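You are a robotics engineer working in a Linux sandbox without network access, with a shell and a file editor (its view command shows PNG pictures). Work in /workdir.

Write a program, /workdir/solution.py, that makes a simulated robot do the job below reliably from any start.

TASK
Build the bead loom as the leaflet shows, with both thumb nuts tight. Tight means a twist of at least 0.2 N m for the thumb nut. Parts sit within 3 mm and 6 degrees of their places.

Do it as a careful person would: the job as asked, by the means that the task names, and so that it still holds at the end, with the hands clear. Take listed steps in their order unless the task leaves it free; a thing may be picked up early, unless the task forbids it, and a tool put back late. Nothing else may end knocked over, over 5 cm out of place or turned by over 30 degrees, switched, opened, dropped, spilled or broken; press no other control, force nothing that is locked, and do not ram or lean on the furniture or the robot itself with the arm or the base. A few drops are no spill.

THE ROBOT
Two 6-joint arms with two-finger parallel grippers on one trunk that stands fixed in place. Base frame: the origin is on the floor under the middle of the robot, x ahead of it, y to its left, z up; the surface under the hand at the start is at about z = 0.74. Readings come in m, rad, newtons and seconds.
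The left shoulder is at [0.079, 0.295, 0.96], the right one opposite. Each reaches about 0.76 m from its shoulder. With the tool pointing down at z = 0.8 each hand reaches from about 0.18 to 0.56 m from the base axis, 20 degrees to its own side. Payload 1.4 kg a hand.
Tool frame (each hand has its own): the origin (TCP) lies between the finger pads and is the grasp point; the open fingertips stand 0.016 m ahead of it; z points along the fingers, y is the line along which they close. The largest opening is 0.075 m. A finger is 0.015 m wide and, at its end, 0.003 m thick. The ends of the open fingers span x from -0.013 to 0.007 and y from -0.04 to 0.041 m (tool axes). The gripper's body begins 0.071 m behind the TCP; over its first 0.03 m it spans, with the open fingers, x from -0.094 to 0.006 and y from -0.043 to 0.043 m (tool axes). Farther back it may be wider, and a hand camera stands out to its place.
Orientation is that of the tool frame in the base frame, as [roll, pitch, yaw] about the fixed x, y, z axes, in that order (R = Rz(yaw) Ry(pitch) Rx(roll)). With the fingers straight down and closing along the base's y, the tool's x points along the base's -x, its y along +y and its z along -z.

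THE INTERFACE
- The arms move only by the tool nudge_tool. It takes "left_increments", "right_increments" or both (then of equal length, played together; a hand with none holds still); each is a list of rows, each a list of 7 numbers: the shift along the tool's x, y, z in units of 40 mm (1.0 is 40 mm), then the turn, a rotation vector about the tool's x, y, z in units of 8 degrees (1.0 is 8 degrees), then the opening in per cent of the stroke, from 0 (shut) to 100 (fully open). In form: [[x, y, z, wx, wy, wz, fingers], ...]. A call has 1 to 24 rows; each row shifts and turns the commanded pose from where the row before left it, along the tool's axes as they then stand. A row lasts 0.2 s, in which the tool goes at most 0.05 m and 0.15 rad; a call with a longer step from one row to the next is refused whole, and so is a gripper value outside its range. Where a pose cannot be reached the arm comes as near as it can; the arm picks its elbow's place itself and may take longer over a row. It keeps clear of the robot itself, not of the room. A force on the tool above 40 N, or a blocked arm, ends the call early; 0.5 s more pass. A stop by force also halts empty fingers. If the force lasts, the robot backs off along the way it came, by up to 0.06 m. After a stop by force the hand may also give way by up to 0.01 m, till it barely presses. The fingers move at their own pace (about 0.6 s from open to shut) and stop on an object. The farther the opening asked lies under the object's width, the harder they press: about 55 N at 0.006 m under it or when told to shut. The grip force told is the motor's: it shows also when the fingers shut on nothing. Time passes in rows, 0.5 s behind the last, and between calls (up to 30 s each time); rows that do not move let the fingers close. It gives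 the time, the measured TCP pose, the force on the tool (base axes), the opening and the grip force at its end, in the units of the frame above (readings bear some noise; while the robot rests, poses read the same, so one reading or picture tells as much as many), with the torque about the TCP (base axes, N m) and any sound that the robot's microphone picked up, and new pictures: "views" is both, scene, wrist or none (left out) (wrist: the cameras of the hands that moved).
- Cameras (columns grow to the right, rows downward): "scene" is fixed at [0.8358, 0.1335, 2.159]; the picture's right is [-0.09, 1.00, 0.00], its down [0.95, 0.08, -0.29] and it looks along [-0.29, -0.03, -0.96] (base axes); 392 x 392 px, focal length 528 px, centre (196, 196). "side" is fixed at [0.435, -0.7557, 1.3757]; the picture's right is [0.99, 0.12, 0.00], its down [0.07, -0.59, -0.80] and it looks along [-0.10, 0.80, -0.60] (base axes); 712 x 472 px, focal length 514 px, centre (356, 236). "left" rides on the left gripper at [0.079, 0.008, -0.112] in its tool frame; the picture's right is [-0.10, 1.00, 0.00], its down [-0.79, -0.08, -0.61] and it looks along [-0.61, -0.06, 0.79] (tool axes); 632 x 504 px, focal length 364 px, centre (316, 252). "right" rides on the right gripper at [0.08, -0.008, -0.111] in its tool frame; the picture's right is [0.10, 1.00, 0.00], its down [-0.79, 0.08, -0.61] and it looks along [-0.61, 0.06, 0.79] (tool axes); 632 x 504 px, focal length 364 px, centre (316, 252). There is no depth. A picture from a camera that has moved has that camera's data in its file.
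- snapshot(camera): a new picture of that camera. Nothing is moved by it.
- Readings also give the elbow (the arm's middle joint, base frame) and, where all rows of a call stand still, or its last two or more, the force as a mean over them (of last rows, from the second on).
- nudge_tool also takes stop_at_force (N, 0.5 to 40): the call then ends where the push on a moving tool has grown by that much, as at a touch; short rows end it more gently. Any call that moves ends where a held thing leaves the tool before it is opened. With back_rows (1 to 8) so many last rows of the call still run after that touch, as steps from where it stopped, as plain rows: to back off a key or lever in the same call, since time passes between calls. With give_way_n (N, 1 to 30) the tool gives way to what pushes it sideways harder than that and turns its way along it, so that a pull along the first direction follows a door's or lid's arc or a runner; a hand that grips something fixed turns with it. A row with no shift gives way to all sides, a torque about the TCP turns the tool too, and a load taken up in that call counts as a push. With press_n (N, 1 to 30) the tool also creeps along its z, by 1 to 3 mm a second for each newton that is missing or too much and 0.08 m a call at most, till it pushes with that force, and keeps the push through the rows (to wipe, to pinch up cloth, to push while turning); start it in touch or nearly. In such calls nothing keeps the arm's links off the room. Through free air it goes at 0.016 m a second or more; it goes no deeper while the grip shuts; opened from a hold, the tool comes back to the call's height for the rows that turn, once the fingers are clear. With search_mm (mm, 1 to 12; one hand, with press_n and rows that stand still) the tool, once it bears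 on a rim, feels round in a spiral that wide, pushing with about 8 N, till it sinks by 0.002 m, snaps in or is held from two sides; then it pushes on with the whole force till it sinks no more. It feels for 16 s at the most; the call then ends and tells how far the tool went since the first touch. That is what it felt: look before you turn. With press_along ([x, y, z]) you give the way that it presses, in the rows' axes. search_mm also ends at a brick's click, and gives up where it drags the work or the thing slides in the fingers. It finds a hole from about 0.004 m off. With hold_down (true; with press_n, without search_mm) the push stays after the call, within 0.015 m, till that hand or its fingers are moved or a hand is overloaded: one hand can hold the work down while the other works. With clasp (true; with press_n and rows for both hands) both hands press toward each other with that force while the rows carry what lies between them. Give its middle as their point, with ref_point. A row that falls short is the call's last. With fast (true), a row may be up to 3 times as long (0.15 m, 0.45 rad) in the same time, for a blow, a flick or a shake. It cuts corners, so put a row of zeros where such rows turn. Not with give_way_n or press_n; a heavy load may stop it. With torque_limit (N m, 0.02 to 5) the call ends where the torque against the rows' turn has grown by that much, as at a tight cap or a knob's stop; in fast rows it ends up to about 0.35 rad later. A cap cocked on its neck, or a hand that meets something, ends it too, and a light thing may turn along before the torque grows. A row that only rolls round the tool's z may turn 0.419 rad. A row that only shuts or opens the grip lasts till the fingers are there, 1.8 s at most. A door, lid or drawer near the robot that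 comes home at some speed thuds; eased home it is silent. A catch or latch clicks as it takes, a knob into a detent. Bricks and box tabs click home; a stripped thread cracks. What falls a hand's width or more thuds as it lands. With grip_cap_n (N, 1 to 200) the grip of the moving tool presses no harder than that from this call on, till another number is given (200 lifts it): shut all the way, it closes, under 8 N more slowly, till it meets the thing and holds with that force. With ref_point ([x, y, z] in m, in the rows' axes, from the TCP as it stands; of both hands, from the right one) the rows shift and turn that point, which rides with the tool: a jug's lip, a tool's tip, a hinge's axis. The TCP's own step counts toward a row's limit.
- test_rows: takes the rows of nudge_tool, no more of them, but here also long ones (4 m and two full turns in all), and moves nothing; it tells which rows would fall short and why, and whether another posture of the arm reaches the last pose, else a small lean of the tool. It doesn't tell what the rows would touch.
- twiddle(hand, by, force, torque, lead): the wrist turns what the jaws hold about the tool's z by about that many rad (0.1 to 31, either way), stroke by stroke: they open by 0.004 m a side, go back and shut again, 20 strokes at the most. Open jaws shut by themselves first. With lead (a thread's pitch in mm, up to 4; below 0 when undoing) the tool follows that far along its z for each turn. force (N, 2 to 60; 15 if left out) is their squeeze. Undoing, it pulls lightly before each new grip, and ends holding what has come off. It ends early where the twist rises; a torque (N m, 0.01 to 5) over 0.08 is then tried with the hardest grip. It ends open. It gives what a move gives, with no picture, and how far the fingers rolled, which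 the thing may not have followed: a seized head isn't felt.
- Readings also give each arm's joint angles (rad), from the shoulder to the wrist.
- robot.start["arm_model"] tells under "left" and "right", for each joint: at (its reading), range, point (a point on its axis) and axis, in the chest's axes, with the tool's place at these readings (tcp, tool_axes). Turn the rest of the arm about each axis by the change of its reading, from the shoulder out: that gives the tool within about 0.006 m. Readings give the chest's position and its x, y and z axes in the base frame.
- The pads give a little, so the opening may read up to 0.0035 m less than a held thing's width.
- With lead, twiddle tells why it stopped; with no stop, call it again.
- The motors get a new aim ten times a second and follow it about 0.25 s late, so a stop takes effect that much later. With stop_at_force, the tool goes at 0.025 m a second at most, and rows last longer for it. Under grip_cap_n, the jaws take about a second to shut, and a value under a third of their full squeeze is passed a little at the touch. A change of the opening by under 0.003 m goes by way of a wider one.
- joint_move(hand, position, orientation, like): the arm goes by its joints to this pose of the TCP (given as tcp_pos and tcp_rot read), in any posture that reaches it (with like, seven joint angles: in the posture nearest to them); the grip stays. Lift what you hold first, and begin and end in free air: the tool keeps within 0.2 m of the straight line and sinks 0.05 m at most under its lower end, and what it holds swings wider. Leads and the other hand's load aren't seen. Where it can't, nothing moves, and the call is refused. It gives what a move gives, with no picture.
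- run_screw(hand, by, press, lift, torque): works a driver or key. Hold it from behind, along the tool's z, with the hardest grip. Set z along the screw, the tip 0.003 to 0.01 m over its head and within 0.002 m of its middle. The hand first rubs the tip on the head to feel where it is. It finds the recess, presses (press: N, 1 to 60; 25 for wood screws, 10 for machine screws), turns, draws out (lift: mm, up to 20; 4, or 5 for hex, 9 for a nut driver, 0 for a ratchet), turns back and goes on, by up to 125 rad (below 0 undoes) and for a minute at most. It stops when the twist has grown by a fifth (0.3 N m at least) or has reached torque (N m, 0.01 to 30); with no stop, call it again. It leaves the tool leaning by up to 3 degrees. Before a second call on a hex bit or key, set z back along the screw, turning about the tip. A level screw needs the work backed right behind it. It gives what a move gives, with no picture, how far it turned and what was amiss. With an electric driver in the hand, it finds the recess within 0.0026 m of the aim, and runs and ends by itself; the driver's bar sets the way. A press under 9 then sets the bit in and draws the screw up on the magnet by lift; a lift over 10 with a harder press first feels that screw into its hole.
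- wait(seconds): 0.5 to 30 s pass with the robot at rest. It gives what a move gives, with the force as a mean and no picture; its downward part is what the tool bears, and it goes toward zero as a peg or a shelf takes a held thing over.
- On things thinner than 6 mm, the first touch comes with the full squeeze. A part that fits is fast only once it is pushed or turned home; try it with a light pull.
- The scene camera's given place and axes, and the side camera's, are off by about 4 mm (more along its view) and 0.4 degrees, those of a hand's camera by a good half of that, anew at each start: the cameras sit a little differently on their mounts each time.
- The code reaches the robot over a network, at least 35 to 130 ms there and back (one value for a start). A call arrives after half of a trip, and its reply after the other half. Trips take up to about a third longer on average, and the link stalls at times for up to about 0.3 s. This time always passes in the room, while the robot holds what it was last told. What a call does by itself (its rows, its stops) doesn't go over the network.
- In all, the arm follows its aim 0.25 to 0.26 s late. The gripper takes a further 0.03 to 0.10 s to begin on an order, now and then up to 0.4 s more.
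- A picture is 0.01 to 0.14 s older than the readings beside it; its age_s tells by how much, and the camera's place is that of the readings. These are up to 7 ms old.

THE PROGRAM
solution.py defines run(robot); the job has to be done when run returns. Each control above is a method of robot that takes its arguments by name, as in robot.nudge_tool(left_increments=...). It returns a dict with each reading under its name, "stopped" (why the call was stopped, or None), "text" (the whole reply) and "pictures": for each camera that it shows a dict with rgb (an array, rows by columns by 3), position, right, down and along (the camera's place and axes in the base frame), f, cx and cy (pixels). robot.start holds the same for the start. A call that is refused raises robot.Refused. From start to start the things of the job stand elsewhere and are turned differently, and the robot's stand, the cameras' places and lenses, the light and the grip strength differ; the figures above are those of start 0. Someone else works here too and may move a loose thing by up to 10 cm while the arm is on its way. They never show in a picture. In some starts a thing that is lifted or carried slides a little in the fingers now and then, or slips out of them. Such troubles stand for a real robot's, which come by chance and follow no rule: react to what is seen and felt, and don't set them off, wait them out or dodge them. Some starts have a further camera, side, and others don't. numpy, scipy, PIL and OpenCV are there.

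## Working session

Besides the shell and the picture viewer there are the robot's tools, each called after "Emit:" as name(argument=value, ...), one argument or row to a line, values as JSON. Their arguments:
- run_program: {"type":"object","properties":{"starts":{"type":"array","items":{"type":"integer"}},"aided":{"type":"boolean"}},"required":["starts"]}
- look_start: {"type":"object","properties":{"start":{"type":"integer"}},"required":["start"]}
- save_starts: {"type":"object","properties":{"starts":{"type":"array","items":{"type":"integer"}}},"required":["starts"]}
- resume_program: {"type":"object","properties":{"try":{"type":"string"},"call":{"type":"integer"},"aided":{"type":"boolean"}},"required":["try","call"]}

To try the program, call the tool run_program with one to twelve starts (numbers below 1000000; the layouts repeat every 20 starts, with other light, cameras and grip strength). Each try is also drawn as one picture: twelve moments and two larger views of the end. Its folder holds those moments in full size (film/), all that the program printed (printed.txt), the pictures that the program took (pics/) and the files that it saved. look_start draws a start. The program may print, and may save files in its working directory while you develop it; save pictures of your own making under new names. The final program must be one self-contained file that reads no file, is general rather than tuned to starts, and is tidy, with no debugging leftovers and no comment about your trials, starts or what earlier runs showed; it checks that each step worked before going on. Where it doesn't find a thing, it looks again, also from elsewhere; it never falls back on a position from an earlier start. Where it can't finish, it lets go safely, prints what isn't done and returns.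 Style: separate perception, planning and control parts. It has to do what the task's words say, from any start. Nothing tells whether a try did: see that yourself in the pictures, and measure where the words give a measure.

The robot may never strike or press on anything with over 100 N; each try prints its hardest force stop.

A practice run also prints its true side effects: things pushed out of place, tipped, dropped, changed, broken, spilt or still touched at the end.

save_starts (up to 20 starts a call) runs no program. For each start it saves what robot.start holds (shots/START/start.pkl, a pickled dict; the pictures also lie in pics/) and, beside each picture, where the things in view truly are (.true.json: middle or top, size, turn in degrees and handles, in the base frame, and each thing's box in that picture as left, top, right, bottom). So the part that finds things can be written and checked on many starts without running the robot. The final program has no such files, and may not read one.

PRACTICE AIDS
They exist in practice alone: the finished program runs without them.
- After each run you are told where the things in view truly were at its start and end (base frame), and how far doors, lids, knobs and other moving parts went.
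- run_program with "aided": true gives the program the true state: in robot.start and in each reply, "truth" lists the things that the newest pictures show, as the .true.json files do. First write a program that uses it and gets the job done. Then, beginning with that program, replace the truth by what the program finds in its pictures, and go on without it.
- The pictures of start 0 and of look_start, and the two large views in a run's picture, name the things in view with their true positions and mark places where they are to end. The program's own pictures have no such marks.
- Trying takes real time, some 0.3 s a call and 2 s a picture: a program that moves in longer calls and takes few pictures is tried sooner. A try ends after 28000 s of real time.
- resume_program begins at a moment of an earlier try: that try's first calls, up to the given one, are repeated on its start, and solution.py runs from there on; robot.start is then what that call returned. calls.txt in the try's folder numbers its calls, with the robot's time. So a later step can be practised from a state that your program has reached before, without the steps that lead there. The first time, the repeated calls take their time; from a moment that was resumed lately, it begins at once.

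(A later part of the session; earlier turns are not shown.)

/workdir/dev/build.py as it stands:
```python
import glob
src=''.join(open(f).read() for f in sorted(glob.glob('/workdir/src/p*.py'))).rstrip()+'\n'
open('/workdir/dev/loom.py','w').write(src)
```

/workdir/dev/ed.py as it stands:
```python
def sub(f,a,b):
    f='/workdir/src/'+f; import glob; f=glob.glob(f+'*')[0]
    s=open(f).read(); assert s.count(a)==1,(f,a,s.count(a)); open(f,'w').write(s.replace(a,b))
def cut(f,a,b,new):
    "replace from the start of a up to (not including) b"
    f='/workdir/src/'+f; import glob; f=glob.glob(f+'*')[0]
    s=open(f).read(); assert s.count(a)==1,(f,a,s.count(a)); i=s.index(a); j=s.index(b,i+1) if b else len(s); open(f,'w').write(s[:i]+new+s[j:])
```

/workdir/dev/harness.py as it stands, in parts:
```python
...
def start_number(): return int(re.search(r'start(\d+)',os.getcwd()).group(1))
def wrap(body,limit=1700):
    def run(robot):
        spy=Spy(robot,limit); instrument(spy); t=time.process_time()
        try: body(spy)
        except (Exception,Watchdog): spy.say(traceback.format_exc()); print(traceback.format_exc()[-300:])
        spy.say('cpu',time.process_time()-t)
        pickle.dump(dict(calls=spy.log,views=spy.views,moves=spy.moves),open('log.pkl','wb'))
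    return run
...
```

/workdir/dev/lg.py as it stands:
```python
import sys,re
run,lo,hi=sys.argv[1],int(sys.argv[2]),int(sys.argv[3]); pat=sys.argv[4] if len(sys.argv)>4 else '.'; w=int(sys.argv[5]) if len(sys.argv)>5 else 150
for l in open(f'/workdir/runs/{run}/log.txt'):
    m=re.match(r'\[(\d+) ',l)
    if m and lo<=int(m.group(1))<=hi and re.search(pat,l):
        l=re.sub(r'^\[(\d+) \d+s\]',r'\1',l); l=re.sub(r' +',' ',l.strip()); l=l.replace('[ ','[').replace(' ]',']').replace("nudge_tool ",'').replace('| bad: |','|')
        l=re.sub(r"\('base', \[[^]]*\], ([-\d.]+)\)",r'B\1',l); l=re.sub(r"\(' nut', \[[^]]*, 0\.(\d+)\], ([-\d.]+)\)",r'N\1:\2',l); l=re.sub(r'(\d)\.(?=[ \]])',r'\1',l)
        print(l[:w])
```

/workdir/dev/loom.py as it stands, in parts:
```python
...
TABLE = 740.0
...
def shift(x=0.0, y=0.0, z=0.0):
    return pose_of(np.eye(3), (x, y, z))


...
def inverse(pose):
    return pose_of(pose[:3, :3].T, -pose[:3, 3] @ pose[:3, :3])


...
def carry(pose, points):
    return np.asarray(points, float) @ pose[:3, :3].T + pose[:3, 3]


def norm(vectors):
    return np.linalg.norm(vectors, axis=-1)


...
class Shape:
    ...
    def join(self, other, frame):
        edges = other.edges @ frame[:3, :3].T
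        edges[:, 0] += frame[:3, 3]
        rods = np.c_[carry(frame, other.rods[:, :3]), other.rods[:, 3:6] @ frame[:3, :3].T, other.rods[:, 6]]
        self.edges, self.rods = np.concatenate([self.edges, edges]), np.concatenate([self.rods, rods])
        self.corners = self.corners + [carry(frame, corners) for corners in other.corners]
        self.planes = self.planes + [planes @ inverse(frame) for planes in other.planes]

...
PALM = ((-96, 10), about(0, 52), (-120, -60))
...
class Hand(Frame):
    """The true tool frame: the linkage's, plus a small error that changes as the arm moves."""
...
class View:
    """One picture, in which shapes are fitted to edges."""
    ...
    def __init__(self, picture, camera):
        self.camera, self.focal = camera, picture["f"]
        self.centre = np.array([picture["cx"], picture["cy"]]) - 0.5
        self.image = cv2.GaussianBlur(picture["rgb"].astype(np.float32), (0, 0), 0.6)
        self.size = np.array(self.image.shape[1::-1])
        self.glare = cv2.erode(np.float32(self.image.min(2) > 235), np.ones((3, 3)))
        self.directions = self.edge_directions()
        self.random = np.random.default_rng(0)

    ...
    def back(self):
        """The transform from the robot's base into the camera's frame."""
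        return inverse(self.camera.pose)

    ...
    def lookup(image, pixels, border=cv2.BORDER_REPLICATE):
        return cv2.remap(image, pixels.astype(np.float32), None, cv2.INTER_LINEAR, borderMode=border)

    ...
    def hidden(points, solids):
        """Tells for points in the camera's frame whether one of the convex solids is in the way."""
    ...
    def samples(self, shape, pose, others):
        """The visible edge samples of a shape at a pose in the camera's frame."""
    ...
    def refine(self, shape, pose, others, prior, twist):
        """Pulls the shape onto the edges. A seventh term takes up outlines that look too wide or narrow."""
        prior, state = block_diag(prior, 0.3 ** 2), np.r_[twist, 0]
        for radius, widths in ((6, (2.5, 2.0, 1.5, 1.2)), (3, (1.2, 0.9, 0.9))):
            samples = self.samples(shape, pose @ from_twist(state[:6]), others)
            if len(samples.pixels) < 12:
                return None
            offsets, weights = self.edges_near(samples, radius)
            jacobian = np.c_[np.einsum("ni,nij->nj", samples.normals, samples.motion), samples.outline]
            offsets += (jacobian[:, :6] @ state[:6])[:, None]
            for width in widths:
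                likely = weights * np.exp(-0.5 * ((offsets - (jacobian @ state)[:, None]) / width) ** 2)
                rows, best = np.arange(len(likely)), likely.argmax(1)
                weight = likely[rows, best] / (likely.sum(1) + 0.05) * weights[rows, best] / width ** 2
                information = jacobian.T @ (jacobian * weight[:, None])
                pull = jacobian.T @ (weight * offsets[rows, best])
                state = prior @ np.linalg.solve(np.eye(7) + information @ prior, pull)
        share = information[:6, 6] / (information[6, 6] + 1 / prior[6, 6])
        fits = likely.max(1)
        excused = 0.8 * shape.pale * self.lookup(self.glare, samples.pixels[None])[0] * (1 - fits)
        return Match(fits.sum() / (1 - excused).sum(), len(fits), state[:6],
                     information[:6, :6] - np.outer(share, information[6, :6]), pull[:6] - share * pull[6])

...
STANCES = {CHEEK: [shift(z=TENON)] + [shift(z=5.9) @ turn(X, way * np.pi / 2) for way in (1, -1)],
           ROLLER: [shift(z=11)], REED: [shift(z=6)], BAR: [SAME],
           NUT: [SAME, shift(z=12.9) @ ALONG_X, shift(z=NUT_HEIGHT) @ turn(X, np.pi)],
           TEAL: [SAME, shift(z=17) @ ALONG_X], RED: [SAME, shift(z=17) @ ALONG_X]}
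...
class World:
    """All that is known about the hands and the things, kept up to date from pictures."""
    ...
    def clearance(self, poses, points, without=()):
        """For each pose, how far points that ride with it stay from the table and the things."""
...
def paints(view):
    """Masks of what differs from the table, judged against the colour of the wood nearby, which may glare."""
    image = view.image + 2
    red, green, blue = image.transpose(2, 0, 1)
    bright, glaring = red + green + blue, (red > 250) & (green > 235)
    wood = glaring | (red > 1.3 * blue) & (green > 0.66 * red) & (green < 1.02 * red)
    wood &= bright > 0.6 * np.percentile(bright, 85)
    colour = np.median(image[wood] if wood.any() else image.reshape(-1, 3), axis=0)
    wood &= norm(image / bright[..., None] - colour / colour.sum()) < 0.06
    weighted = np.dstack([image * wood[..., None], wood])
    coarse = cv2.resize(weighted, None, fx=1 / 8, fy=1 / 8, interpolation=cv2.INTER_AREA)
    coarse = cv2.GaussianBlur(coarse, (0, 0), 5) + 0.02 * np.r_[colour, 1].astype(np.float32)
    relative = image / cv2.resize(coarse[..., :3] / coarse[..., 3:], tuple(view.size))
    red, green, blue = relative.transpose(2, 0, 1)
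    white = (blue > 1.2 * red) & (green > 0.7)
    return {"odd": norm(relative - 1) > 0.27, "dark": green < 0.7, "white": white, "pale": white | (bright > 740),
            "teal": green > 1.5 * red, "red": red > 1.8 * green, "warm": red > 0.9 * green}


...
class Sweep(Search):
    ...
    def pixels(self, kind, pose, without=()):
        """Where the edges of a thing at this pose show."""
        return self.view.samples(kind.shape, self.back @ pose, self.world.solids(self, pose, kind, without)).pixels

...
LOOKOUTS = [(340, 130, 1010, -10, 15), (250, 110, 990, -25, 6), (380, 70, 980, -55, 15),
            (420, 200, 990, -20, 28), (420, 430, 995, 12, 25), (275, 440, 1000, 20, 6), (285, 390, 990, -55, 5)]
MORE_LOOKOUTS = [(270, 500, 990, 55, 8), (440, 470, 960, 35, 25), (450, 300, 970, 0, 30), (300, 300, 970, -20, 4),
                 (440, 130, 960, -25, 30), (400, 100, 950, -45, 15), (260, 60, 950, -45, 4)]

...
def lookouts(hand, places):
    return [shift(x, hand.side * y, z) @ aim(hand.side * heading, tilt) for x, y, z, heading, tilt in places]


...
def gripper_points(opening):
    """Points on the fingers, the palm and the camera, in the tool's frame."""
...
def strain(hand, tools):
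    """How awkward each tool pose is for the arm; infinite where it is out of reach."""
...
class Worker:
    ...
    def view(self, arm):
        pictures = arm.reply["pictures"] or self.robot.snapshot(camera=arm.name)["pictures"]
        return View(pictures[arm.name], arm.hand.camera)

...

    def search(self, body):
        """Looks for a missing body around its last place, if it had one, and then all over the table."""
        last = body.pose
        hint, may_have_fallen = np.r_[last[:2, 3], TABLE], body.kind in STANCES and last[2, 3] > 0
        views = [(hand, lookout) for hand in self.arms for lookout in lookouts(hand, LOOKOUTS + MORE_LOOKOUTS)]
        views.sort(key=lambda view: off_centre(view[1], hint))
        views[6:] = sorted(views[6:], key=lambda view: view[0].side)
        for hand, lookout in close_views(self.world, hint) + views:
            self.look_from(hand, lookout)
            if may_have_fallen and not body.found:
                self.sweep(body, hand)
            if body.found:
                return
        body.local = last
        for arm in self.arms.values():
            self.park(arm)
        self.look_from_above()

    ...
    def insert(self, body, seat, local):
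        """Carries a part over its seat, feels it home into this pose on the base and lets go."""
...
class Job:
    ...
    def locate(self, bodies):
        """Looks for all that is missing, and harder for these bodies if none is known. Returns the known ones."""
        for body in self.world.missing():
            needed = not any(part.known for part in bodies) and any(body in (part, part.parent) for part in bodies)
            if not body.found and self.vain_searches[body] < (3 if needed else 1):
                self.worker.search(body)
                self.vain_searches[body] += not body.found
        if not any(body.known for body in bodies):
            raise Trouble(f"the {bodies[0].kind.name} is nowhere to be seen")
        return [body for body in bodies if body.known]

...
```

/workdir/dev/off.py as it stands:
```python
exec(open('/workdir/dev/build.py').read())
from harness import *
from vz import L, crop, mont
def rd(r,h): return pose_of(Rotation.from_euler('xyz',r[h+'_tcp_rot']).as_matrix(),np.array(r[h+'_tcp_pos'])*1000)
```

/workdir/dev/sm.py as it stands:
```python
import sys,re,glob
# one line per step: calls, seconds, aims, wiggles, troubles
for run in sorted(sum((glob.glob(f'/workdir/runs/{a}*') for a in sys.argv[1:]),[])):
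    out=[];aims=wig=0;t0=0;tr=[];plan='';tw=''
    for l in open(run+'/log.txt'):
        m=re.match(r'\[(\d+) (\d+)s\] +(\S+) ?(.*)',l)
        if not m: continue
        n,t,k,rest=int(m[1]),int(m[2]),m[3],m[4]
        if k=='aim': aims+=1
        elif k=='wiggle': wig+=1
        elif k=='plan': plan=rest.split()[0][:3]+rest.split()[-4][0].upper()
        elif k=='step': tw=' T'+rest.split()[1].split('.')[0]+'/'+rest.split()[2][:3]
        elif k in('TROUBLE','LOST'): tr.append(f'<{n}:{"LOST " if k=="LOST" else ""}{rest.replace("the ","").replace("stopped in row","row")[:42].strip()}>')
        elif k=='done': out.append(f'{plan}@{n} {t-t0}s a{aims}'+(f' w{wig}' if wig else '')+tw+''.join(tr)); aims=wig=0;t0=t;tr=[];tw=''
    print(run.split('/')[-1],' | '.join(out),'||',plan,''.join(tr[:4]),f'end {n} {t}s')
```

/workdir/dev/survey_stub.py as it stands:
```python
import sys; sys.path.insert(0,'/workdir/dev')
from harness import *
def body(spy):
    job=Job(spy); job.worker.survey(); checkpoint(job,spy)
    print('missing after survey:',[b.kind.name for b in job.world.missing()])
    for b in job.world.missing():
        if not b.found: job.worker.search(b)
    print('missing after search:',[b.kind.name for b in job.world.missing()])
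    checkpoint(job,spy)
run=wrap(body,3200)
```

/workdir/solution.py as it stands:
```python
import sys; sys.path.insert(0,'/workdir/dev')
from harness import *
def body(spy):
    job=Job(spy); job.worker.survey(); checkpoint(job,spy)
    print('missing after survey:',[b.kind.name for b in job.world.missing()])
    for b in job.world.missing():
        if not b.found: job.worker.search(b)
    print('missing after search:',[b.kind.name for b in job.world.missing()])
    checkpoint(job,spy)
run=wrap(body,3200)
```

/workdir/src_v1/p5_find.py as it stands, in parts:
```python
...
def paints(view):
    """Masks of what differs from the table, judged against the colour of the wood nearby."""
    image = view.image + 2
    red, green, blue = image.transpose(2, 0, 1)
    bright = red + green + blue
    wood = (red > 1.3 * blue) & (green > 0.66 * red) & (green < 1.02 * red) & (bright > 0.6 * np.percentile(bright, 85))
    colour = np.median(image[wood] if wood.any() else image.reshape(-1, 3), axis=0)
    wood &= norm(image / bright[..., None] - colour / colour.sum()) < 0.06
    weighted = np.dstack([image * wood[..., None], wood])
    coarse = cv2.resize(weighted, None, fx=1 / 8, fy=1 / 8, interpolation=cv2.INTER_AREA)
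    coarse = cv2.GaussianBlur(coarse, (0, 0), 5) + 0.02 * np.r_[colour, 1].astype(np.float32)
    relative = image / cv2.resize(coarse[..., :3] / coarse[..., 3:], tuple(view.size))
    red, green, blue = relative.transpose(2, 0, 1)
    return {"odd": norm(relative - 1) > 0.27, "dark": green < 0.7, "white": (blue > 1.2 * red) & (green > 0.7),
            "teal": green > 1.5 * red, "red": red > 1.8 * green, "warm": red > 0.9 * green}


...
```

View /workdir/view/m.png

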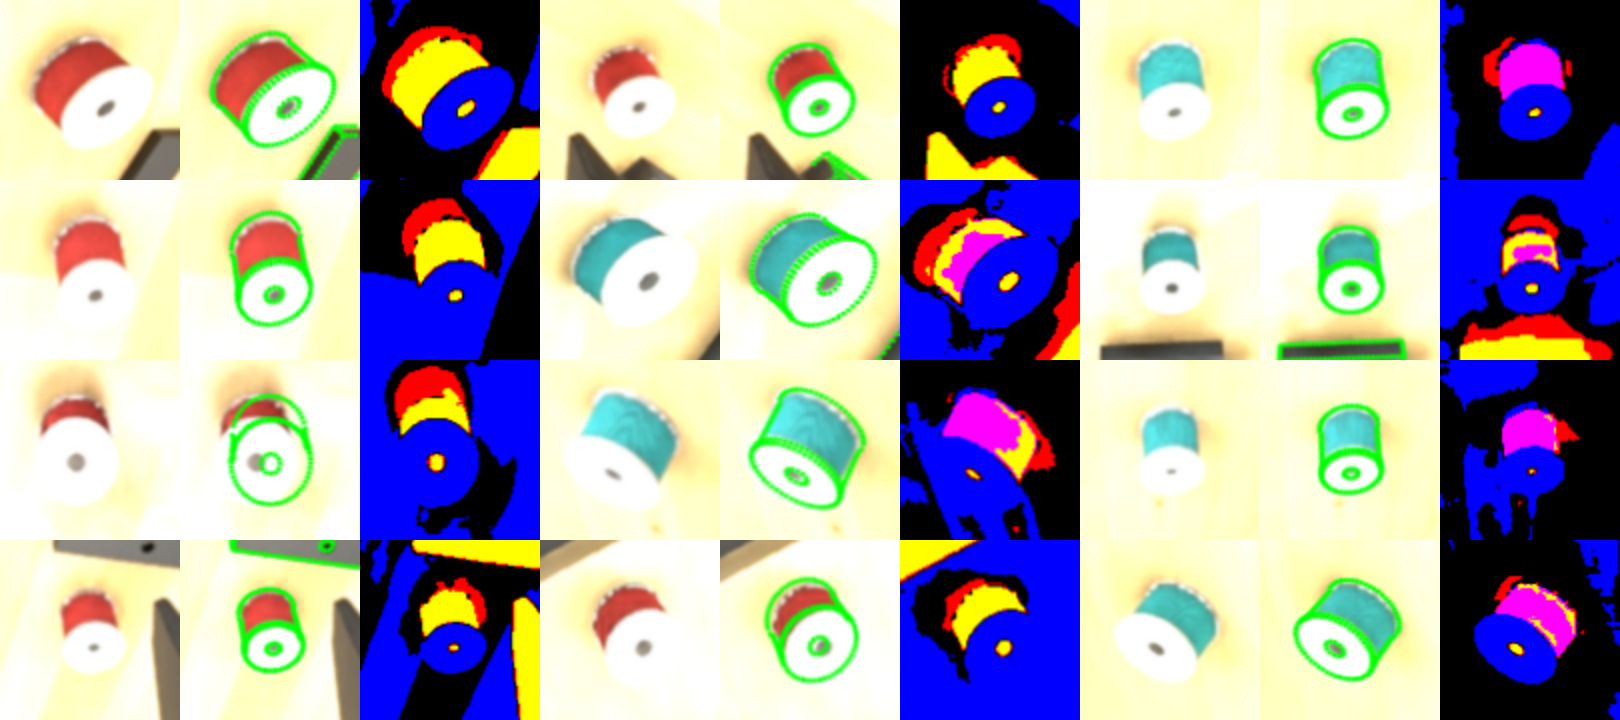

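```bash
cd /workdir/dev && cat > e71.py <<'E'
from ed import *
sub('p3','''        self.glare = cv2.erode(np.float32(self.image.min(2) > 235), np.ones((3, 3)))
''','''        self.glare = self.image[..., :2].min(2) > 238
''')
sub('p3','''        excused = 0.8 * shape.pale * self.lookup(self.glare, samples.pixels[None])[0] * (1 - fits)
''','''        columns, rows = samples.pixels.round().astype(int).T
        excused = 0.8 * shape.pale * self.glare[rows, columns] * (1 - fits)
''')
sub('p5','''    bright, glaring = red + green + blue, (red > 250) & (green > 235)
    wood = glaring | ''','''    bright = red + green + blue
    wood = view.glare | ''')
E
python e71.py; python build.py; python t67.py 0,270,310,380 5 2 > /tmp/a0.txt 2>&1 &
cd /workdir/dev; sleep 3; cat > t72.py <<'E'
from off import *
w=World(); hand=w.hands['left']
xs=np.arange(210,761,25); ys=np.arange(-625,626,25); G=np.array([(x,y,740) for x in xs for y in ys])
def see(hand,T):
    C=T@hand.camera.local; back=inverse(C)
    sol=[pl@inverse(back@T@shift(y=s*37.5)) for s in(1,-1) for pl in Hand.FINGERS[s].planes]+[pl@inverse(back@T) for pl in Hand.PALM.planes]
    ok=np.ones(len(G),bool)
    for off in [(25,0,0),(-25,0,0),(0,25,0),(0,-25,0),(0,0,35)]:
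        P=carry(back,G+off); px=P[:,:2]/P[:,2:]*364+[316,252]
        ok&=(P[:,2]>0)&(px>8).all(1)&(px<[624,496]).all(1)&(norm(P)<540)&~View.hidden(P,sol)
    return ok.reshape(len(xs),-1)
def both(pl):
    a=see(hand,lookouts(hand,[pl])[0]); return a.astype(int)+a[:,::-1]
cnt=sum(both(p) for p in LOOKOUTS+MORE_LOOKOUTS)
C=[(x,y,z,h,t) for x in range(200,481,40) for y in range(100,561,40) for z in (960,1000) for h in range(-90,91,30) for t in (0,10,25,40)]
T=np.array(lookouts(hand,C)); st=strain(hand,T); cl=w.clearance(T,gripper_points(75))
C=[c for c,a,b in zip(C,st,cl) if a<5 and b>25]; print(len(C)); B=[both(c) for c in C]
val=lambda n:(1-0.3**n).sum()
for _ in range(4):
    i=max(range(len(C)),key=lambda i:val(cnt+B[i])); print(C[i],round(val(cnt+B[i])-val(cnt)),strain(hand,np.array(lookouts(hand,[C[i]])))); cnt=cnt+B[i]
for x,row in zip(xs,cnt): print(x,''.join(str(min(c,9)) for c in row))
E
python t72.py; wait; cat /tmp/a0.txt
```

```text
3043
(440, 340, 960, 90, 0) 47 [2.1]
(480, 420, 960, 90, 10) 27 [4.8]
(480, 180, 960, 0, 40) 17 [0.1]
(200, 380, 1000, 0, 0) 16 [4.]
210 333422222223223355566644444446665553322322222224333
235 443333222233222235444656444656444532222332222333344
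260 444444332233222344445566545665544443222332233444444
285 444444443433333355666787868787666553333334344444444
310 444444343445543267667878888878766762345544343444444
335 344443334555543466778877999778877664345555433344443
360 334433345555554455788778999877887554455555543334433
385 333445566655554466679779999977976664455556665544333
410 233445566655554478886799989997688874455556665544332
435 433445676664456557776999999999677755654466676544334
460 444346676654455558988999999999889855554456676643444
485 534456667554334457769999999999967754433455766654435
510 455568877553234446499999999999994644432355778865554
535 444556777544345456899999999999998654543445777655444
560 333345678645444555799998999899997555444546876543333
585 222346677655455556699998898899996655554556776643222
610 222444456555543445579998999899975544345555654444222
635 224444555555555556657898898898756655555555555444422
660 134445556666655554556898868898655455556666655544431
685 222445566666555444555785666587555444555666665544222
710 222233455444444444554454444454455444444444554332222
735 112232334333333333433333323333334333333333433232211
760 111111121122212222222111121111222222212221121111111
0.0 bar 19/21 base 12/12 nut 32/35 rest 11/11 spool 25/25 stand 25/25
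270.0 bar 19/21 base 12/12 nut 33/35 rest 11/11 spool 25/25 stand 25/25
310.0 bar 19/21 base 12/12 nut 32/35 rest 11/11 spool 25/25 stand 25/25
380.0 bar 20/21 base 12/12 nut 30/35 rest 11/11 spool 25/25 stand 25/25
false []
```

```bash
cd /workdir/dev && cp /tmp/miss2.pkl /tmp/miss0.pkl && python -c "import pickle; pickle.dump([],open('/tmp/miss1.pkl','wb'))" && python t69.py 0 '' 12
```

```text
start117 5 bar cand [5] {'dark': 0.84} [0.96]
start122 6 nut cand [5, 215, 127] {'odd': 0.97} [0.63]
start122 13 bar cand [] {'dark': 0.89} [0.89]
start127 14 nut cand [11, 159, 213] {'odd': 0.4} [0.9]
start137 16 nut cand [1] {'odd': 0.99} [0.81]
```

View /workdir/view/m.png

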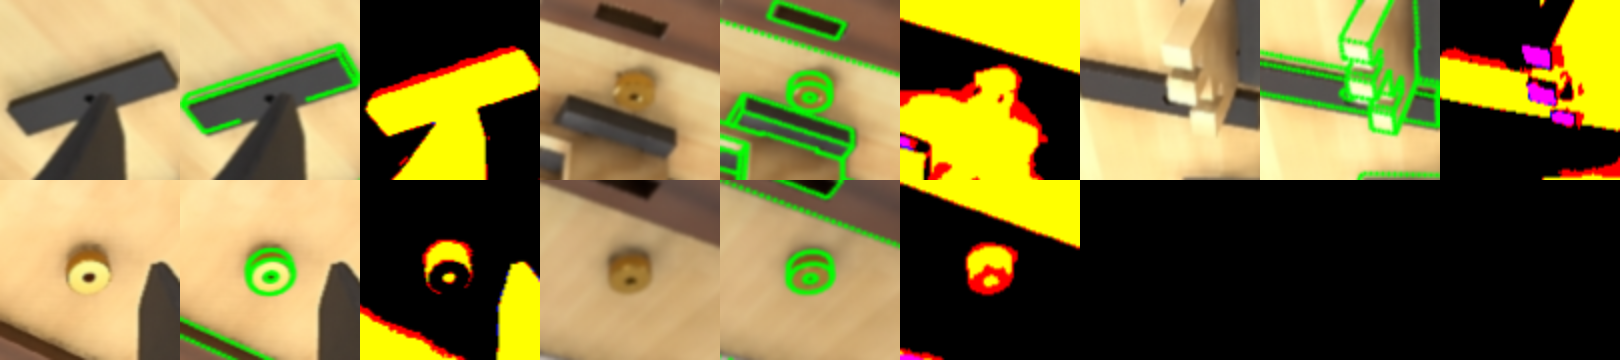

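```bash
cd /workdir/dev && cat > e73.py <<'E'
from ed import *
sub('p6','''(440, 130, 960, -25, 30), (400, 100, 950, -45, 15), (260, 60, 950, -45, 4)]''',
'''(440, 130, 960, -25, 30), (400, 100, 950, -45, 15), (260, 60, 950, -45, 4), (440, 340, 960, 90, 0),
                 (480, 180, 960, 0, 40), (225, 380, 1000, 0, 0)]''')
cut('p8','    def search(self, body):','        views.sort(key','''    def search(self, body, attempt):
        """Looks for a missing body around its last place, if it had one, and then all over the table.

        Later attempts look from other places, and for a part in any stance.
        """
        last, aside = body.pose, shift(y=(0, 35, -35)[attempt])
        hint, may_have_fallen = np.r_[last[:2, 3], TABLE], body.kind in STANCES and (last[2, 3] > 0 or attempt > 0)
        views = [(hand, aside @ lookout) for hand in self.arms for lookout in lookouts(hand, LOOKOUTS + MORE_LOOKOUTS)]
''')
sub('p8','self.worker.search(body)','self.worker.search(body, self.vain_searches[body])')
E
python e73.py; python build.py; sed -i 's/job.worker.search(b)/job.worker.search(b,0)/' survey_stub.py; cat > glare_stub.py <<'E'
import sys; sys.path.insert(0,'/workdir/dev')
from harness import *
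LEVEL={142:380,143:380,144:330,145:150,146:380}
def body(spy):
    init=View.__init__; gains={}
    def init2(self,picture,camera):
        rgb=picture['rgb']
        g=gains.setdefault(camera,LEVEL.get(start_number(),0)/np.percentile(rgb[:330,:,0],80 if camera.parent else 90))
        init(self,picture|{'rgb':np.clip(rgb*g,0,255).astype(np.uint8)} if g else picture,camera)
    View.__init__=init2
    loom.run(spy)
run=wrap(body,3200)
E
cp glare_stub.py ../solution.py
```

```text
(no output)
```

Emit:
run_program(
  starts=[142,143,144,145,146,2005],
  aided=true,
)

```text
start 142: the program ran to its end; ended at 1721 s after 727 calls; force stops 0; side effects: none; picture: runs/039_start142/film.png
truly, at the start (base frame, m): loom base middle [0.56, -0.043, 0.766], turned 5.0 degrees; loom cheek middle [0.485, 0.21, 0.785], turned -28.0 degrees; loom cheek middle [0.462, 0.168, 0.785], turned -28.0 degrees; warp roller middle [0.535, 0.343, 0.76], turned -113.0 degrees; spring reed middle [0.516, 0.298, 0.76], turned -113.0 degrees; clamp bar middle [0.37, 0.298, 0.745], turned 8.0 degrees; teal thread spool middle [0.363, -0.225, 0.758], turned 133.0 degrees; loom cheek middle [0.466, -0.208, 0.785], turned 0.0 degrees; loom cheek middle [0.466, -0.256, 0.785], turned 0.0 degrees; warp roller middle [0.647, -0.214, 0.76], turned -77.0 degrees; spring reed middle [0.657, -0.261, 0.76], turned -77.0 degrees; clamp bar middle [0.542, -0.292, 0.745], turned 1.0 degrees; red thread spool middle [0.639, 0.169, 0.758], turned 124.0 degrees; thumb nut middle [0.426, 0.339, 0.747], turned 163.0 degrees; thumb nut middle [0.469, -0.158, 0.747], turned 91.0 degrees; roller rest middle [0.526, 0.321, 0.751], turned -113.0 degrees
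truly, at the end (base frame, m): loom base middle [0.504, 0.0, 0.766], turned 31.0 degrees; loom cheek middle [0.382, -0.02, 0.787], turned -149.0 degrees; loom cheek middle [0.582, 0.098, 0.787], turned 31.0 degrees; warp roller middle [0.629, 0.075, 0.792], turned -150.0 degrees; spring reed middle [0.598, 0.057, 0.819], turned -150.0 degrees; clamp bar middle [0.575, 0.042, 0.775], turned 29.0 degrees; teal thread spool middle [0.525, 0.012, 0.776], turned 163.0 degrees; loom cheek middle [0.627, 0.02, 0.787], turned 30.0 degrees; loom cheek middle [0.427, -0.098, 0.787], turned -149.0 degrees; warp roller middle [0.378, -0.074, 0.792], turned 31.0 degrees; spring reed middle [0.409, -0.055, 0.819], turned 30.0 degrees; clamp bar middle [0.434, -0.042, 0.775], turned -149.0 degrees; red thread spool middle [0.484, -0.012, 0.776], turned 125.0 degrees; thumb nut middle [0.575, 0.042, 0.787], turned 80.0 degrees; thumb nut middle [0.434, -0.042, 0.787], turned 163.0 degrees; roller rest middle [0.524, 0.317, 0.751], turned -113.0 degrees
The loom is built and both nuts are tight.

start 143: the program ran to its end; ended at 1375 s after 563 calls; force stops 0; side effects: none; picture: runs/039_start143/film.png
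truly, at the start (base frame, m): loom base middle [0.515, 0.041, 0.766], turned -90.0 degrees; loom cheek middle [0.432, 0.337, 0.785], turned -10.0 degrees; loom cheek middle [0.424, 0.289, 0.785], turned -10.0 degrees; warp roller middle [0.621, 0.316, 0.76], turned -93.0 degrees; spring reed middle [0.619, 0.268, 0.76], turned -93.0 degrees; clamp bar middle [0.473, 0.463, 0.745], turned 150.0 degrees; teal thread spool middle [0.519, -0.406, 0.758], turned 138.0 degrees; loom cheek middle [0.403, -0.196, 0.785], turned 31.0 degrees; loom cheek middle [0.427, -0.237, 0.785], turned 31.0 degrees; warp roller middle [0.567, -0.237, 0.76], turned -64.0 degrees; spring reed middle [0.588, -0.281, 0.76], turned -64.0 degrees; clamp bar middle [0.385, -0.366, 0.745], turned -164.0 degrees; red thread spool middle [0.714, 0.409, 0.758], turned 160.0 degrees; thumb nut middle [0.319, 0.356, 0.747], turned 161.0 degrees; thumb nut middle [0.653, -0.077, 0.747], turned -160.0 degrees; cheek stand middle [0.437, 0.311, 0.748], turned -10.0 degrees
truly, at the end (base frame, m): loom base middle [0.512, 0.042, 0.766], turned -91.0 degrees; loom cheek middle [0.555, -0.075, 0.787], turned -91.0 degrees; loom cheek middle [0.469, 0.159, 0.787], turned 89.0 degrees; warp roller middle [0.513, 0.188, 0.792], turned -91.0 degrees; spring reed middle [0.512, 0.152, 0.819], turned -91.0 degrees; clamp bar middle [0.513, 0.125, 0.775], turned 89.0 degrees; teal thread spool middle [0.512, 0.066, 0.776], turned -162.0 degrees; loom cheek middle [0.559, 0.157, 0.787], turned 89.0 degrees; loom cheek middle [0.465, -0.074, 0.787], turned -91.0 degrees; warp roller middle [0.509, -0.104, 0.792], turned -91.0 degrees; spring reed middle [0.509, -0.068, 0.819], turned -91.0 degrees; clamp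 bar middle [0.51, -0.041, 0.775], turned -91.0 degrees; red thread spool middle [0.512, 0.018, 0.776], turned 159.0 degrees; thumb nut middle [0.511, -0.04, 0.787], turned 6.0 degrees; thumb nut middle [0.513, 0.124, 0.787], turned 162.0 degrees; cheek stand middle [0.437, 0.311, 0.748], turned -10.0 degrees
The loom is built and both nuts are tight.

start 144: the program ran to its end; ended at 1309 s after 536 calls; force stops 0; side effects: none; picture: runs/039_start144/film.png
truly, at the start (base frame, m): loom base middle [0.471, 0.048, 0.766], turned -85.0 degrees; loom cheek middle [0.326, 0.337, 0.785], turned -3.0 degrees; loom cheek middle [0.324, 0.289, 0.785], turned -3.0 degrees; warp roller middle [0.541, 0.323, 0.76], turned -86.0 degrees; spring reed middle [0.544, 0.275, 0.76], turned -86.0 degrees; clamp bar middle [0.528, 0.401, 0.745], turned 75.0 degrees; teal thread spool middle [0.416, -0.388, 0.758], turned -78.0 degrees; loom cheek middle [0.388, -0.171, 0.785], turned -3.0 degrees; loom cheek middle [0.385, -0.219, 0.785], turned -3.0 degrees; warp roller middle [0.595, -0.204, 0.76], turned -92.0 degrees; spring reed middle [0.593, -0.253, 0.76], turned -92.0 degrees; clamp bar middle [0.46, -0.295, 0.745], turned 99.0 degrees; red thread spool middle [0.306, 0.152, 0.758], turned 0.0 degrees; thumb nut middle [0.583, 0.0, 0.747], turned 54.0 degrees; thumb nut middle [0.346, -0.298, 0.747], turned -3.0 degrees; cheek stand middle [0.395, -0.196, 0.748], turned -3.0 degrees
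truly, at the end (base frame, m): loom base middle [0.47, 0.048, 0.766], turned -86.0 degrees; loom cheek middle [0.416, 0.161, 0.787], turned 94.0 degrees; loom cheek middle [0.505, 0.167, 0.787], turned 94.0 degrees; warp roller middle [0.459, 0.194, 0.792], turned -86.0 degrees; spring reed middle [0.462, 0.158, 0.819], turned -86.0 degrees; clamp bar middle [0.463, 0.13, 0.775], turned 94.0 degrees; teal thread spool middle [0.468, 0.073, 0.776], turned -27.0 degrees; loom cheek middle [0.434, -0.071, 0.787], turned -86.0 degrees; loom cheek middle [0.523, -0.064, 0.787], turned -85.0 degrees; warp roller middle [0.48, -0.097, 0.792], turned -85.0 degrees; spring reed middle [0.477, -0.061, 0.819], turned -85.0 degrees; clamp bar middle [0.476, -0.034, 0.775], turned 95.0 degrees; red thread spool middle [0.471, 0.024, 0.776], turned 20.0 degrees; thumb nut middle [0.463, 0.13, 0.787], turned 8.0 degrees; thumb nut middle [0.476, -0.034, 0.787], turned -6.0 degrees; cheek stand middle [0.334, 0.313, 0.748], turned -3.0 degrees
The loom is built and both nuts are tight.

start 145: the program ran to its end; ended at 1191 s after 512 calls; force stops 0; side effects: none; picture: runs/039_start145/film.png
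truly, at the start (base frame, m): loom base middle [0.525, 0.019, 0.766], turned 95.0 degrees; loom cheek middle [0.393, 0.358, 0.785], turned -23.0 degrees; loom cheek middle [0.374, 0.314, 0.785], turned -23.0 degrees; warp roller middle [0.626, 0.311, 0.76], turned -107.0 degrees; spring reed middle [0.612, 0.265, 0.76], turned -107.0 degrees; clamp bar middle [0.654, 0.426, 0.745], turned 82.0 degrees; teal thread spool middle [0.632, -0.392, 0.758], turned 124.0 degrees; loom cheek middle [0.321, -0.148, 0.785], turned 6.0 degrees; loom cheek middle [0.326, -0.196, 0.785], turned 6.0 degrees; warp roller middle [0.454, -0.249, 0.76], turned -57.0 degrees; spring reed middle [0.48, -0.29, 0.76], turned -57.0 degrees; clamp bar middle [0.304, -0.422, 0.745], turned 167.0 degrees; red thread spool middle [0.296, 0.444, 0.758], turned -53.0 degrees; thumb nut middle [0.313, 0.207, 0.747], turned -142.0 degrees; thumb nut middle [0.405, -0.087, 0.747], turned 80.0 degrees; cheek stand middle [0.392, 0.333, 0.748], turned -23.0 degrees
truly, at the end (base frame, m): loom base middle [0.524, 0.02, 0.766], turned 95.0 degrees; loom cheek middle [0.488, -0.099, 0.787], turned -86.0 degrees; loom cheek middle [0.47, 0.132, 0.787], turned 94.0 degrees; warp roller middle [0.511, 0.165, 0.792], turned -86.0 degrees; spring reed middle [0.514, 0.129, 0.819], turned -85.0 degrees; clamp bar middle [0.517, 0.102, 0.775], turned 95.0 degrees; teal thread spool middle [0.521, 0.044, 0.776], turned 175.0 degrees; loom cheek middle [0.559, 0.139, 0.787], turned 94.0 degrees; loom cheek middle [0.578, -0.092, 0.787], turned -85.0 degrees; warp roller middle [0.535, -0.126, 0.792], turned -85.0 degrees; spring reed middle [0.531, -0.09, 0.819], turned -85.0 degrees; clamp bar middle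 [0.53, -0.062, 0.775], turned -85.0 degrees; red thread spool middle [0.525, -0.004, 0.776], turned -108.0 degrees; thumb nut middle [0.53, -0.062, 0.787], turned 128.0 degrees; thumb nut middle [0.517, 0.102, 0.787], turned 63.0 degrees; cheek stand middle [0.392, 0.332, 0.748], turned -23.0 degrees
Setback: the roller has moved.
The loom is built and both nuts are tight.

start 146: the program ran to its end; ended at 1256 s after 523 calls; force stops 0; side effects: none; picture: runs/039_start146/film.png
truly, at the start (base frame, m): loom base middle [0.515, 0.035, 0.766], turned 91.0 degrees; loom cheek middle [0.342, 0.232, 0.785], turned -3.0 degrees; loom cheek middle [0.34, 0.184, 0.785], turned -3.0 degrees; warp roller middle [0.519, 0.349, 0.76], turned -69.0 degrees; spring reed middle [0.536, 0.304, 0.76], turned -69.0 degrees; clamp bar middle [0.408, 0.444, 0.745], turned -11.0 degrees; teal thread spool middle [0.443, -0.389, 0.758], turned 121.0 degrees; loom cheek middle [0.335, -0.127, 0.785], turned 10.0 degrees; loom cheek middle [0.344, -0.175, 0.785], turned 10.0 degrees; warp roller middle [0.569, -0.254, 0.76], turned -102.0 degrees; spring reed middle [0.559, -0.301, 0.76], turned -102.0 degrees; clamp bar middle [0.404, -0.266, 0.745], turned 115.0 degrees; red thread spool middle [0.588, 0.483, 0.758], turned 162.0 degrees; thumb nut middle [0.38, -0.036, 0.747], turned -104.0 degrees; thumb nut middle [0.279, -0.263, 0.747], turned -91.0 degrees; cheek stand middle [0.35, 0.207, 0.748], turned -3.0 degrees
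truly, at the end (base frame, m): loom base middle [0.503, 0.037, 0.766], turned 88.0 degrees; loom cheek middle [0.463, 0.155, 0.787], turned 88.0 degrees; loom cheek middle [0.543, -0.081, 0.787], turned -92.0 degrees; warp roller middle [0.508, 0.183, 0.792], turned -92.0 degrees; spring reed middle [0.508, 0.147, 0.819], turned -92.0 degrees; clamp bar middle [0.507, 0.119, 0.775], turned -92.0 degrees; teal thread spool middle [0.504, 0.061, 0.776], turned 179.0 degrees; loom cheek middle [0.553, 0.151, 0.787], turned 87.0 degrees; loom cheek middle [0.453, -0.077, 0.787], turned -93.0 degrees; warp roller middle [0.496, -0.109, 0.792], turned -93.0 degrees; spring reed middle [0.497, -0.073, 0.819], turned -92.0 degrees; clamp bar middle [0.5, -0.045, 0.775], turned 85.0 degrees; red thread spool middle [0.503, 0.013, 0.776], turned 99.0 degrees; thumb nut middle [0.507, 0.119, 0.787], turned -127.0 degrees; thumb nut middle [0.5, -0.045, 0.787], turned -172.0 degrees; cheek stand middle [0.35, 0.207, 0.748], turned -3.0 degrees
The loom is built and both nuts are tight.

start 2005: the program ran to its end; ended at 1210 s after 521 calls; force stops 0; side effects: none; picture: runs/039_start2005/film.png
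truly, at the start (base frame, m): loom base middle [0.525, 0.019, 0.766], turned 95.0 degrees; loom cheek middle [0.393, 0.358, 0.785], turned -23.0 degrees; loom cheek middle [0.374, 0.314, 0.785], turned -23.0 degrees; warp roller middle [0.626, 0.311, 0.76], turned -107.0 degrees; spring reed middle [0.612, 0.265, 0.76], turned -107.0 degrees; clamp bar middle [0.654, 0.426, 0.745], turned 82.0 degrees; teal thread spool middle [0.632, -0.392, 0.758], turned 124.0 degrees; loom cheek middle [0.321, -0.148, 0.785], turned 6.0 degrees; loom cheek middle [0.326, -0.196, 0.785], turned 6.0 degrees; warp roller middle [0.454, -0.249, 0.76], turned -57.0 degrees; spring reed middle [0.48, -0.29, 0.76], turned -57.0 degrees; clamp bar middle [0.304, -0.422, 0.745], turned 167.0 degrees; red thread spool middle [0.296, 0.444, 0.758], turned -53.0 degrees; thumb nut middle [0.313, 0.207, 0.747], turned -142.0 degrees; thumb nut middle [0.405, -0.087, 0.747], turned 80.0 degrees; cheek stand middle [0.332, -0.171, 0.748], turned 6.0 degrees
truly, at the end (base frame, m): loom base middle [0.523, 0.019, 0.766], turned 94.0 degrees; loom cheek middle [0.487, -0.1, 0.787], turned -86.0 degrees; loom cheek middle [0.469, 0.131, 0.787], turned 94.0 degrees; warp roller middle [0.511, 0.165, 0.792], turned -86.0 degrees; spring reed middle [0.513, 0.129, 0.819], turned -86.0 degrees; clamp bar middle [0.517, 0.101, 0.775], turned 95.0 degrees; teal thread spool middle [0.521, 0.043, 0.776], turned 174.0 degrees; loom cheek middle [0.559, 0.139, 0.787], turned 94.0 degrees; loom cheek middle [0.576, -0.093, 0.787], turned -86.0 degrees; warp roller middle [0.533, -0.126, 0.792], turned -86.0 degrees; spring reed middle [0.53, -0.091, 0.819], turned -86.0 degrees; clamp bar middle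 [0.529, -0.062, 0.775], turned -86.0 degrees; red thread spool middle [0.524, -0.005, 0.776], turned -105.0 degrees; thumb nut middle [0.529, -0.063, 0.787], turned 140.0 degrees; thumb nut middle [0.516, 0.101, 0.787], turned 32.0 degrees; cheek stand middle [0.392, 0.333, 0.748], turned -23.0 degrees
Setback: the red spool is not where it was.
The loom is built and both nuts are tight.
```

```bash
cd /workdir && python dev/sm.py 039 | cut -c1-700; grep -h "second look\|LOST" runs/039_*/log.txt | cut -c1-80; grep -h "see" runs/039_start2005/log.txt | grep "red s" | cut -c1-120 | head -20
```

```text
039_start142 cheR@123 362s a10 w2 | cheL@159 74s a6 | cheR@181 51s a2 w1 | cheL@203 46s a3 w1 | barL@226 47s a5 w1 | barR@254 72s a4 w3 | nutL@473 489s a5 T66/-0. | nutR@572 239s a5 T56/-0. | rolL@595 46s a4 | rolR@620 54s a6 | reeL@643 47s a6 | reeR@667 50s a6 | teaL@694 62s a3 w2 | redL@726 76s a7 w1 || redL  end 727 1721s
039_start143 cheL@104 321s a4 | cheL@124 44s a2 w1 | cheL@145 40s a4 | cheR@167 53s a2 w1 | barL@190 47s a2 w1 | barR@212 48s a3 w1 | nutR@311 247s a4 T59/-0. | nutL@427 286s a4 T55/-0. | rolL@450 49s a5 | rolR@470 41s a3 | reeL@493 47s a5 | reeR@513 41s a4 | teaR@532 36s a2 | redL@561 68s a3 w1 || redL  end 563 1375s
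039_start144 cheL@104 322s a3 | cheL@124 40s a3 | cheR@147 54s a4 w1 | cheR@167 41s a2 w1 | barL@191 51s a4 w1 | barR@210 42s a2 w1 | nutL@312 252s a5 T54/-0. | nutR@405 238s a6 T58/0.0 | rolL@428 46s a5 | rolR@448 41s a3 | reeL@471 47s a6 | reeR@491 39s a2 | teaR@510 37s a2 | redL@535 54s a4 || redL  end 536 1309s
039_start145 cheL@41 108s a2 | cheL@60 40s a2 | cheR@84 56s a5 w1 | cheL@105 47s a3 w1 | barL@126 39s a2 | barR@149 54s a2 w2 | nutL@245 245s a5 w2 T57/0.0 | nutR@368 301s a4 T58/0.0 | rolL@394 52s a3<372:roller has moved> | rolR@416 44s a4 | reeL@437 42s a4 | reeR@458 41s a2 | teaR@478 36s a3 | redL@510 80s a3 w1 || redL  end 512 1191s
039_start146 cheL@105 318s a3 | cheL@124 37s a2 | cheR@147 49s a5 | cheR@167 40s a2 w1 | barL@189 42s a3 | barR@212 50s a4 w1 | nutL@301 228s a3 T58/-0. | nutR@394 236s a3 T50/3.3 | rolL@415 42s a3 | rolR@435 39s a3 | reeL@454 37s a2 | reeR@476 43s a5 | teaR@495 37s a2 | redL@521 51s a3 || redL  end 523 1256s
039_start2005 cheL@41 109s a2 | cheL@60 40s a2 | cheR@83 53s a3 w1 | cheL@103 41s a2 | barL@128 51s a7 | barR@150 46s a2 | nutL@251 251s a6 T60/-0. | nutR@378 319s a8 w1 T60/0.0 | rolL@400 46s a4 | rolR@422 44s a4 | reeL@443 43s a4 | reeR@465 46s a5 | teaR@486 40s a4 | redL@519 74s a3<490:LOST red spool [298.9 444.  740.2]><490:red spool is not where it was> || redL  end 521 1210s
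[490 1143s] LOST red spool [298.9 444.  740.2]
[490 1143s]    see l red s 0.01/147 | bad:  | hand [ 0.9 -0.2 -0.1]
[496 1155s]    see l red s 0.90/143 | bad:  | hand [ 0.8 -0.1  0.8]
[498 1158s]    see l red s 0.83/143 | bad:  | hand [ 0.3 -0.1  0.6]
[499 1160s]    see l red s 0.82/145 | bad:  | hand [ 0.4 -0.4  0.3]
[502 1164s]    see l red s 0.83/106 | bad:  | hand [ 0.2 -0.2  0.4]
[505 1173s]    see l base 0.86/84 red s 0.79/106 | bad:  | hand [-1.8  0.5  0.9]
[507 1176s]    see l base 0.91/46 red s 0.82/106 | bad:  | hand [-0.3 -0.2  0.2]
[508 1178s]    see l base 0.88/47 red s 0.83/106 | bad:  | hand [-0.4  0.1  0.1]
[509 1180s]    see l base 0.86/45 red s 0.83/106 | bad:  | hand [-0.2  0.2  0.1]
[510 1182s]    see l base 0.89/26 red s 0.82/105 | bad:  | hand [-0.   0.2 -0.1]
[511 1183s]    see l base 0.86/46 red s 0.84/106 | bad:  | hand [-0.2 -0.  -0.5]
[514 1188s]    see l base 0.88/41 red s 0.83/145 | bad:  | hand [ 0.  -0.5  0.3]
[519 1203s]    see r base 0.94/182 rolle 0.87/62 rolle 0.85/41 reed 0.85/68 reed 0.82/91 teal  0.91/147 red s 0.91/145 |
```

```bash
cd /workdir && python dev/lg.py 039_start142 254 473 "plan|strokes|step|TROUBLE|stage" 110 | head -30; python dev/lg.py 039_start142 0 123 "found|plan|drag " 100 | tail -8; python dev/lg.py 039_start146 380 396 "step|nut at" 140
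```

```text
254 plan nut left 1.08 8 26
279 strokes right 35 385 340
437 step 375 7.00 -0.00 [B31.0, N787:-136.0]
438 step 365 7.00 -0.00 [B31.0, N787:-146.0]
439 step 355 5.00 -0.00 [B31.0, N787:-156.0]
440 step 345 8.00 -0.00 [B31.0, N787:-166.0]
441 step 335 10.00 -0.00 [B31.0, N787:-176.0]
447 step 375 10.00 -0.00 [B31.0, N787:174.0]
448 step 365 9.00 -0.00 [B31.0, N787:164.0]
449 step 355 13.00 -0.00 [B31.0, N787:154.0]
450 step 345 16.00 -0.00 [B31.0, N787:144.0]
451 step 335 25.00 -0.00 [B31.0, N787:134.0]
458 step 375 17.00 -0.00 [B31.0, N787:124.0]
459 step 365 14.00 -0.00 [B31.0, N787:114.0]
460 step 355 38.00 -0.00 [B31.0, N787:106.0]
461 step 351 16.00 -0.00 [B31.0, N787:101.0]
462 step 341 18.00 -0.00 [B31.0, N787:91.0]
463 step 331 20.00 -0.00 [B31.0, N787:82.0]
469 step 375 67.00 -0.00 [B31.0, N787:80.0]
470 step 371 66.00 -0.00 [B31.0, N787:80.0]
473 plan nut right 0.52 8 26
6 found rest [633.2 -223.1 740] 13.05
10 found nut [407.1 348.8 740] -0.00
18 found bar [527.2 -282.3 740] 91.55
85 drag right 7.12 [[1 -0.3 0 503.1]
95 found base [529.6 -36.5 740] 8.59
96 found base [509.6 -37.7 740] 14.07
99 plan cheek right 3.12 8 12
123 drag left 6.67 [[0.7 -0.7 0 489.3]
380 step 110 10.00 -0.00 [B91.0, N787:-124.0, N787:-106.0]
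381 step 100 14.00 -0.00 [B91.0, N787:-124.0, N787:-116.0]
382 step 90 14.00 -0.00 [B91.0, N787:-124.0, N787:-126.0]
383 step 80 20.00 -0.00 [B91.0, N787:-124.0, N787:-136.0]
384 step 70 25.00 -0.00 [B91.0, N787:-124.0, N787:-145.0]
385 step 66 30.00 -0.00 [B91.0, N787:-124.0, N787:-149.0]
386 step 62 29.00 -0.00 [B91.0, N787:-124.0, N787:-153.0]
387 step 58 35.00 -0.00 [B91.0, N787:-124.0, N787:-156.0]
388 step 54 38.00 -0.03 [B91.0, N787:-124.0, N787:-159.0]
389 step 50 43.00 0.99 [B90.0, N787:-124.0, N787:-163.0]
390 step 46 44.00 2.56 [B88.0, N787:-126.0, N787:-166.0]
391 step 42 50.00 3.33 [B88.0, N787:-127.0, N787:-171.0]
394 nut at [-0.1 -0.1 -0.3] [B88.0, N787:-127.0, N787:-172.0]
```

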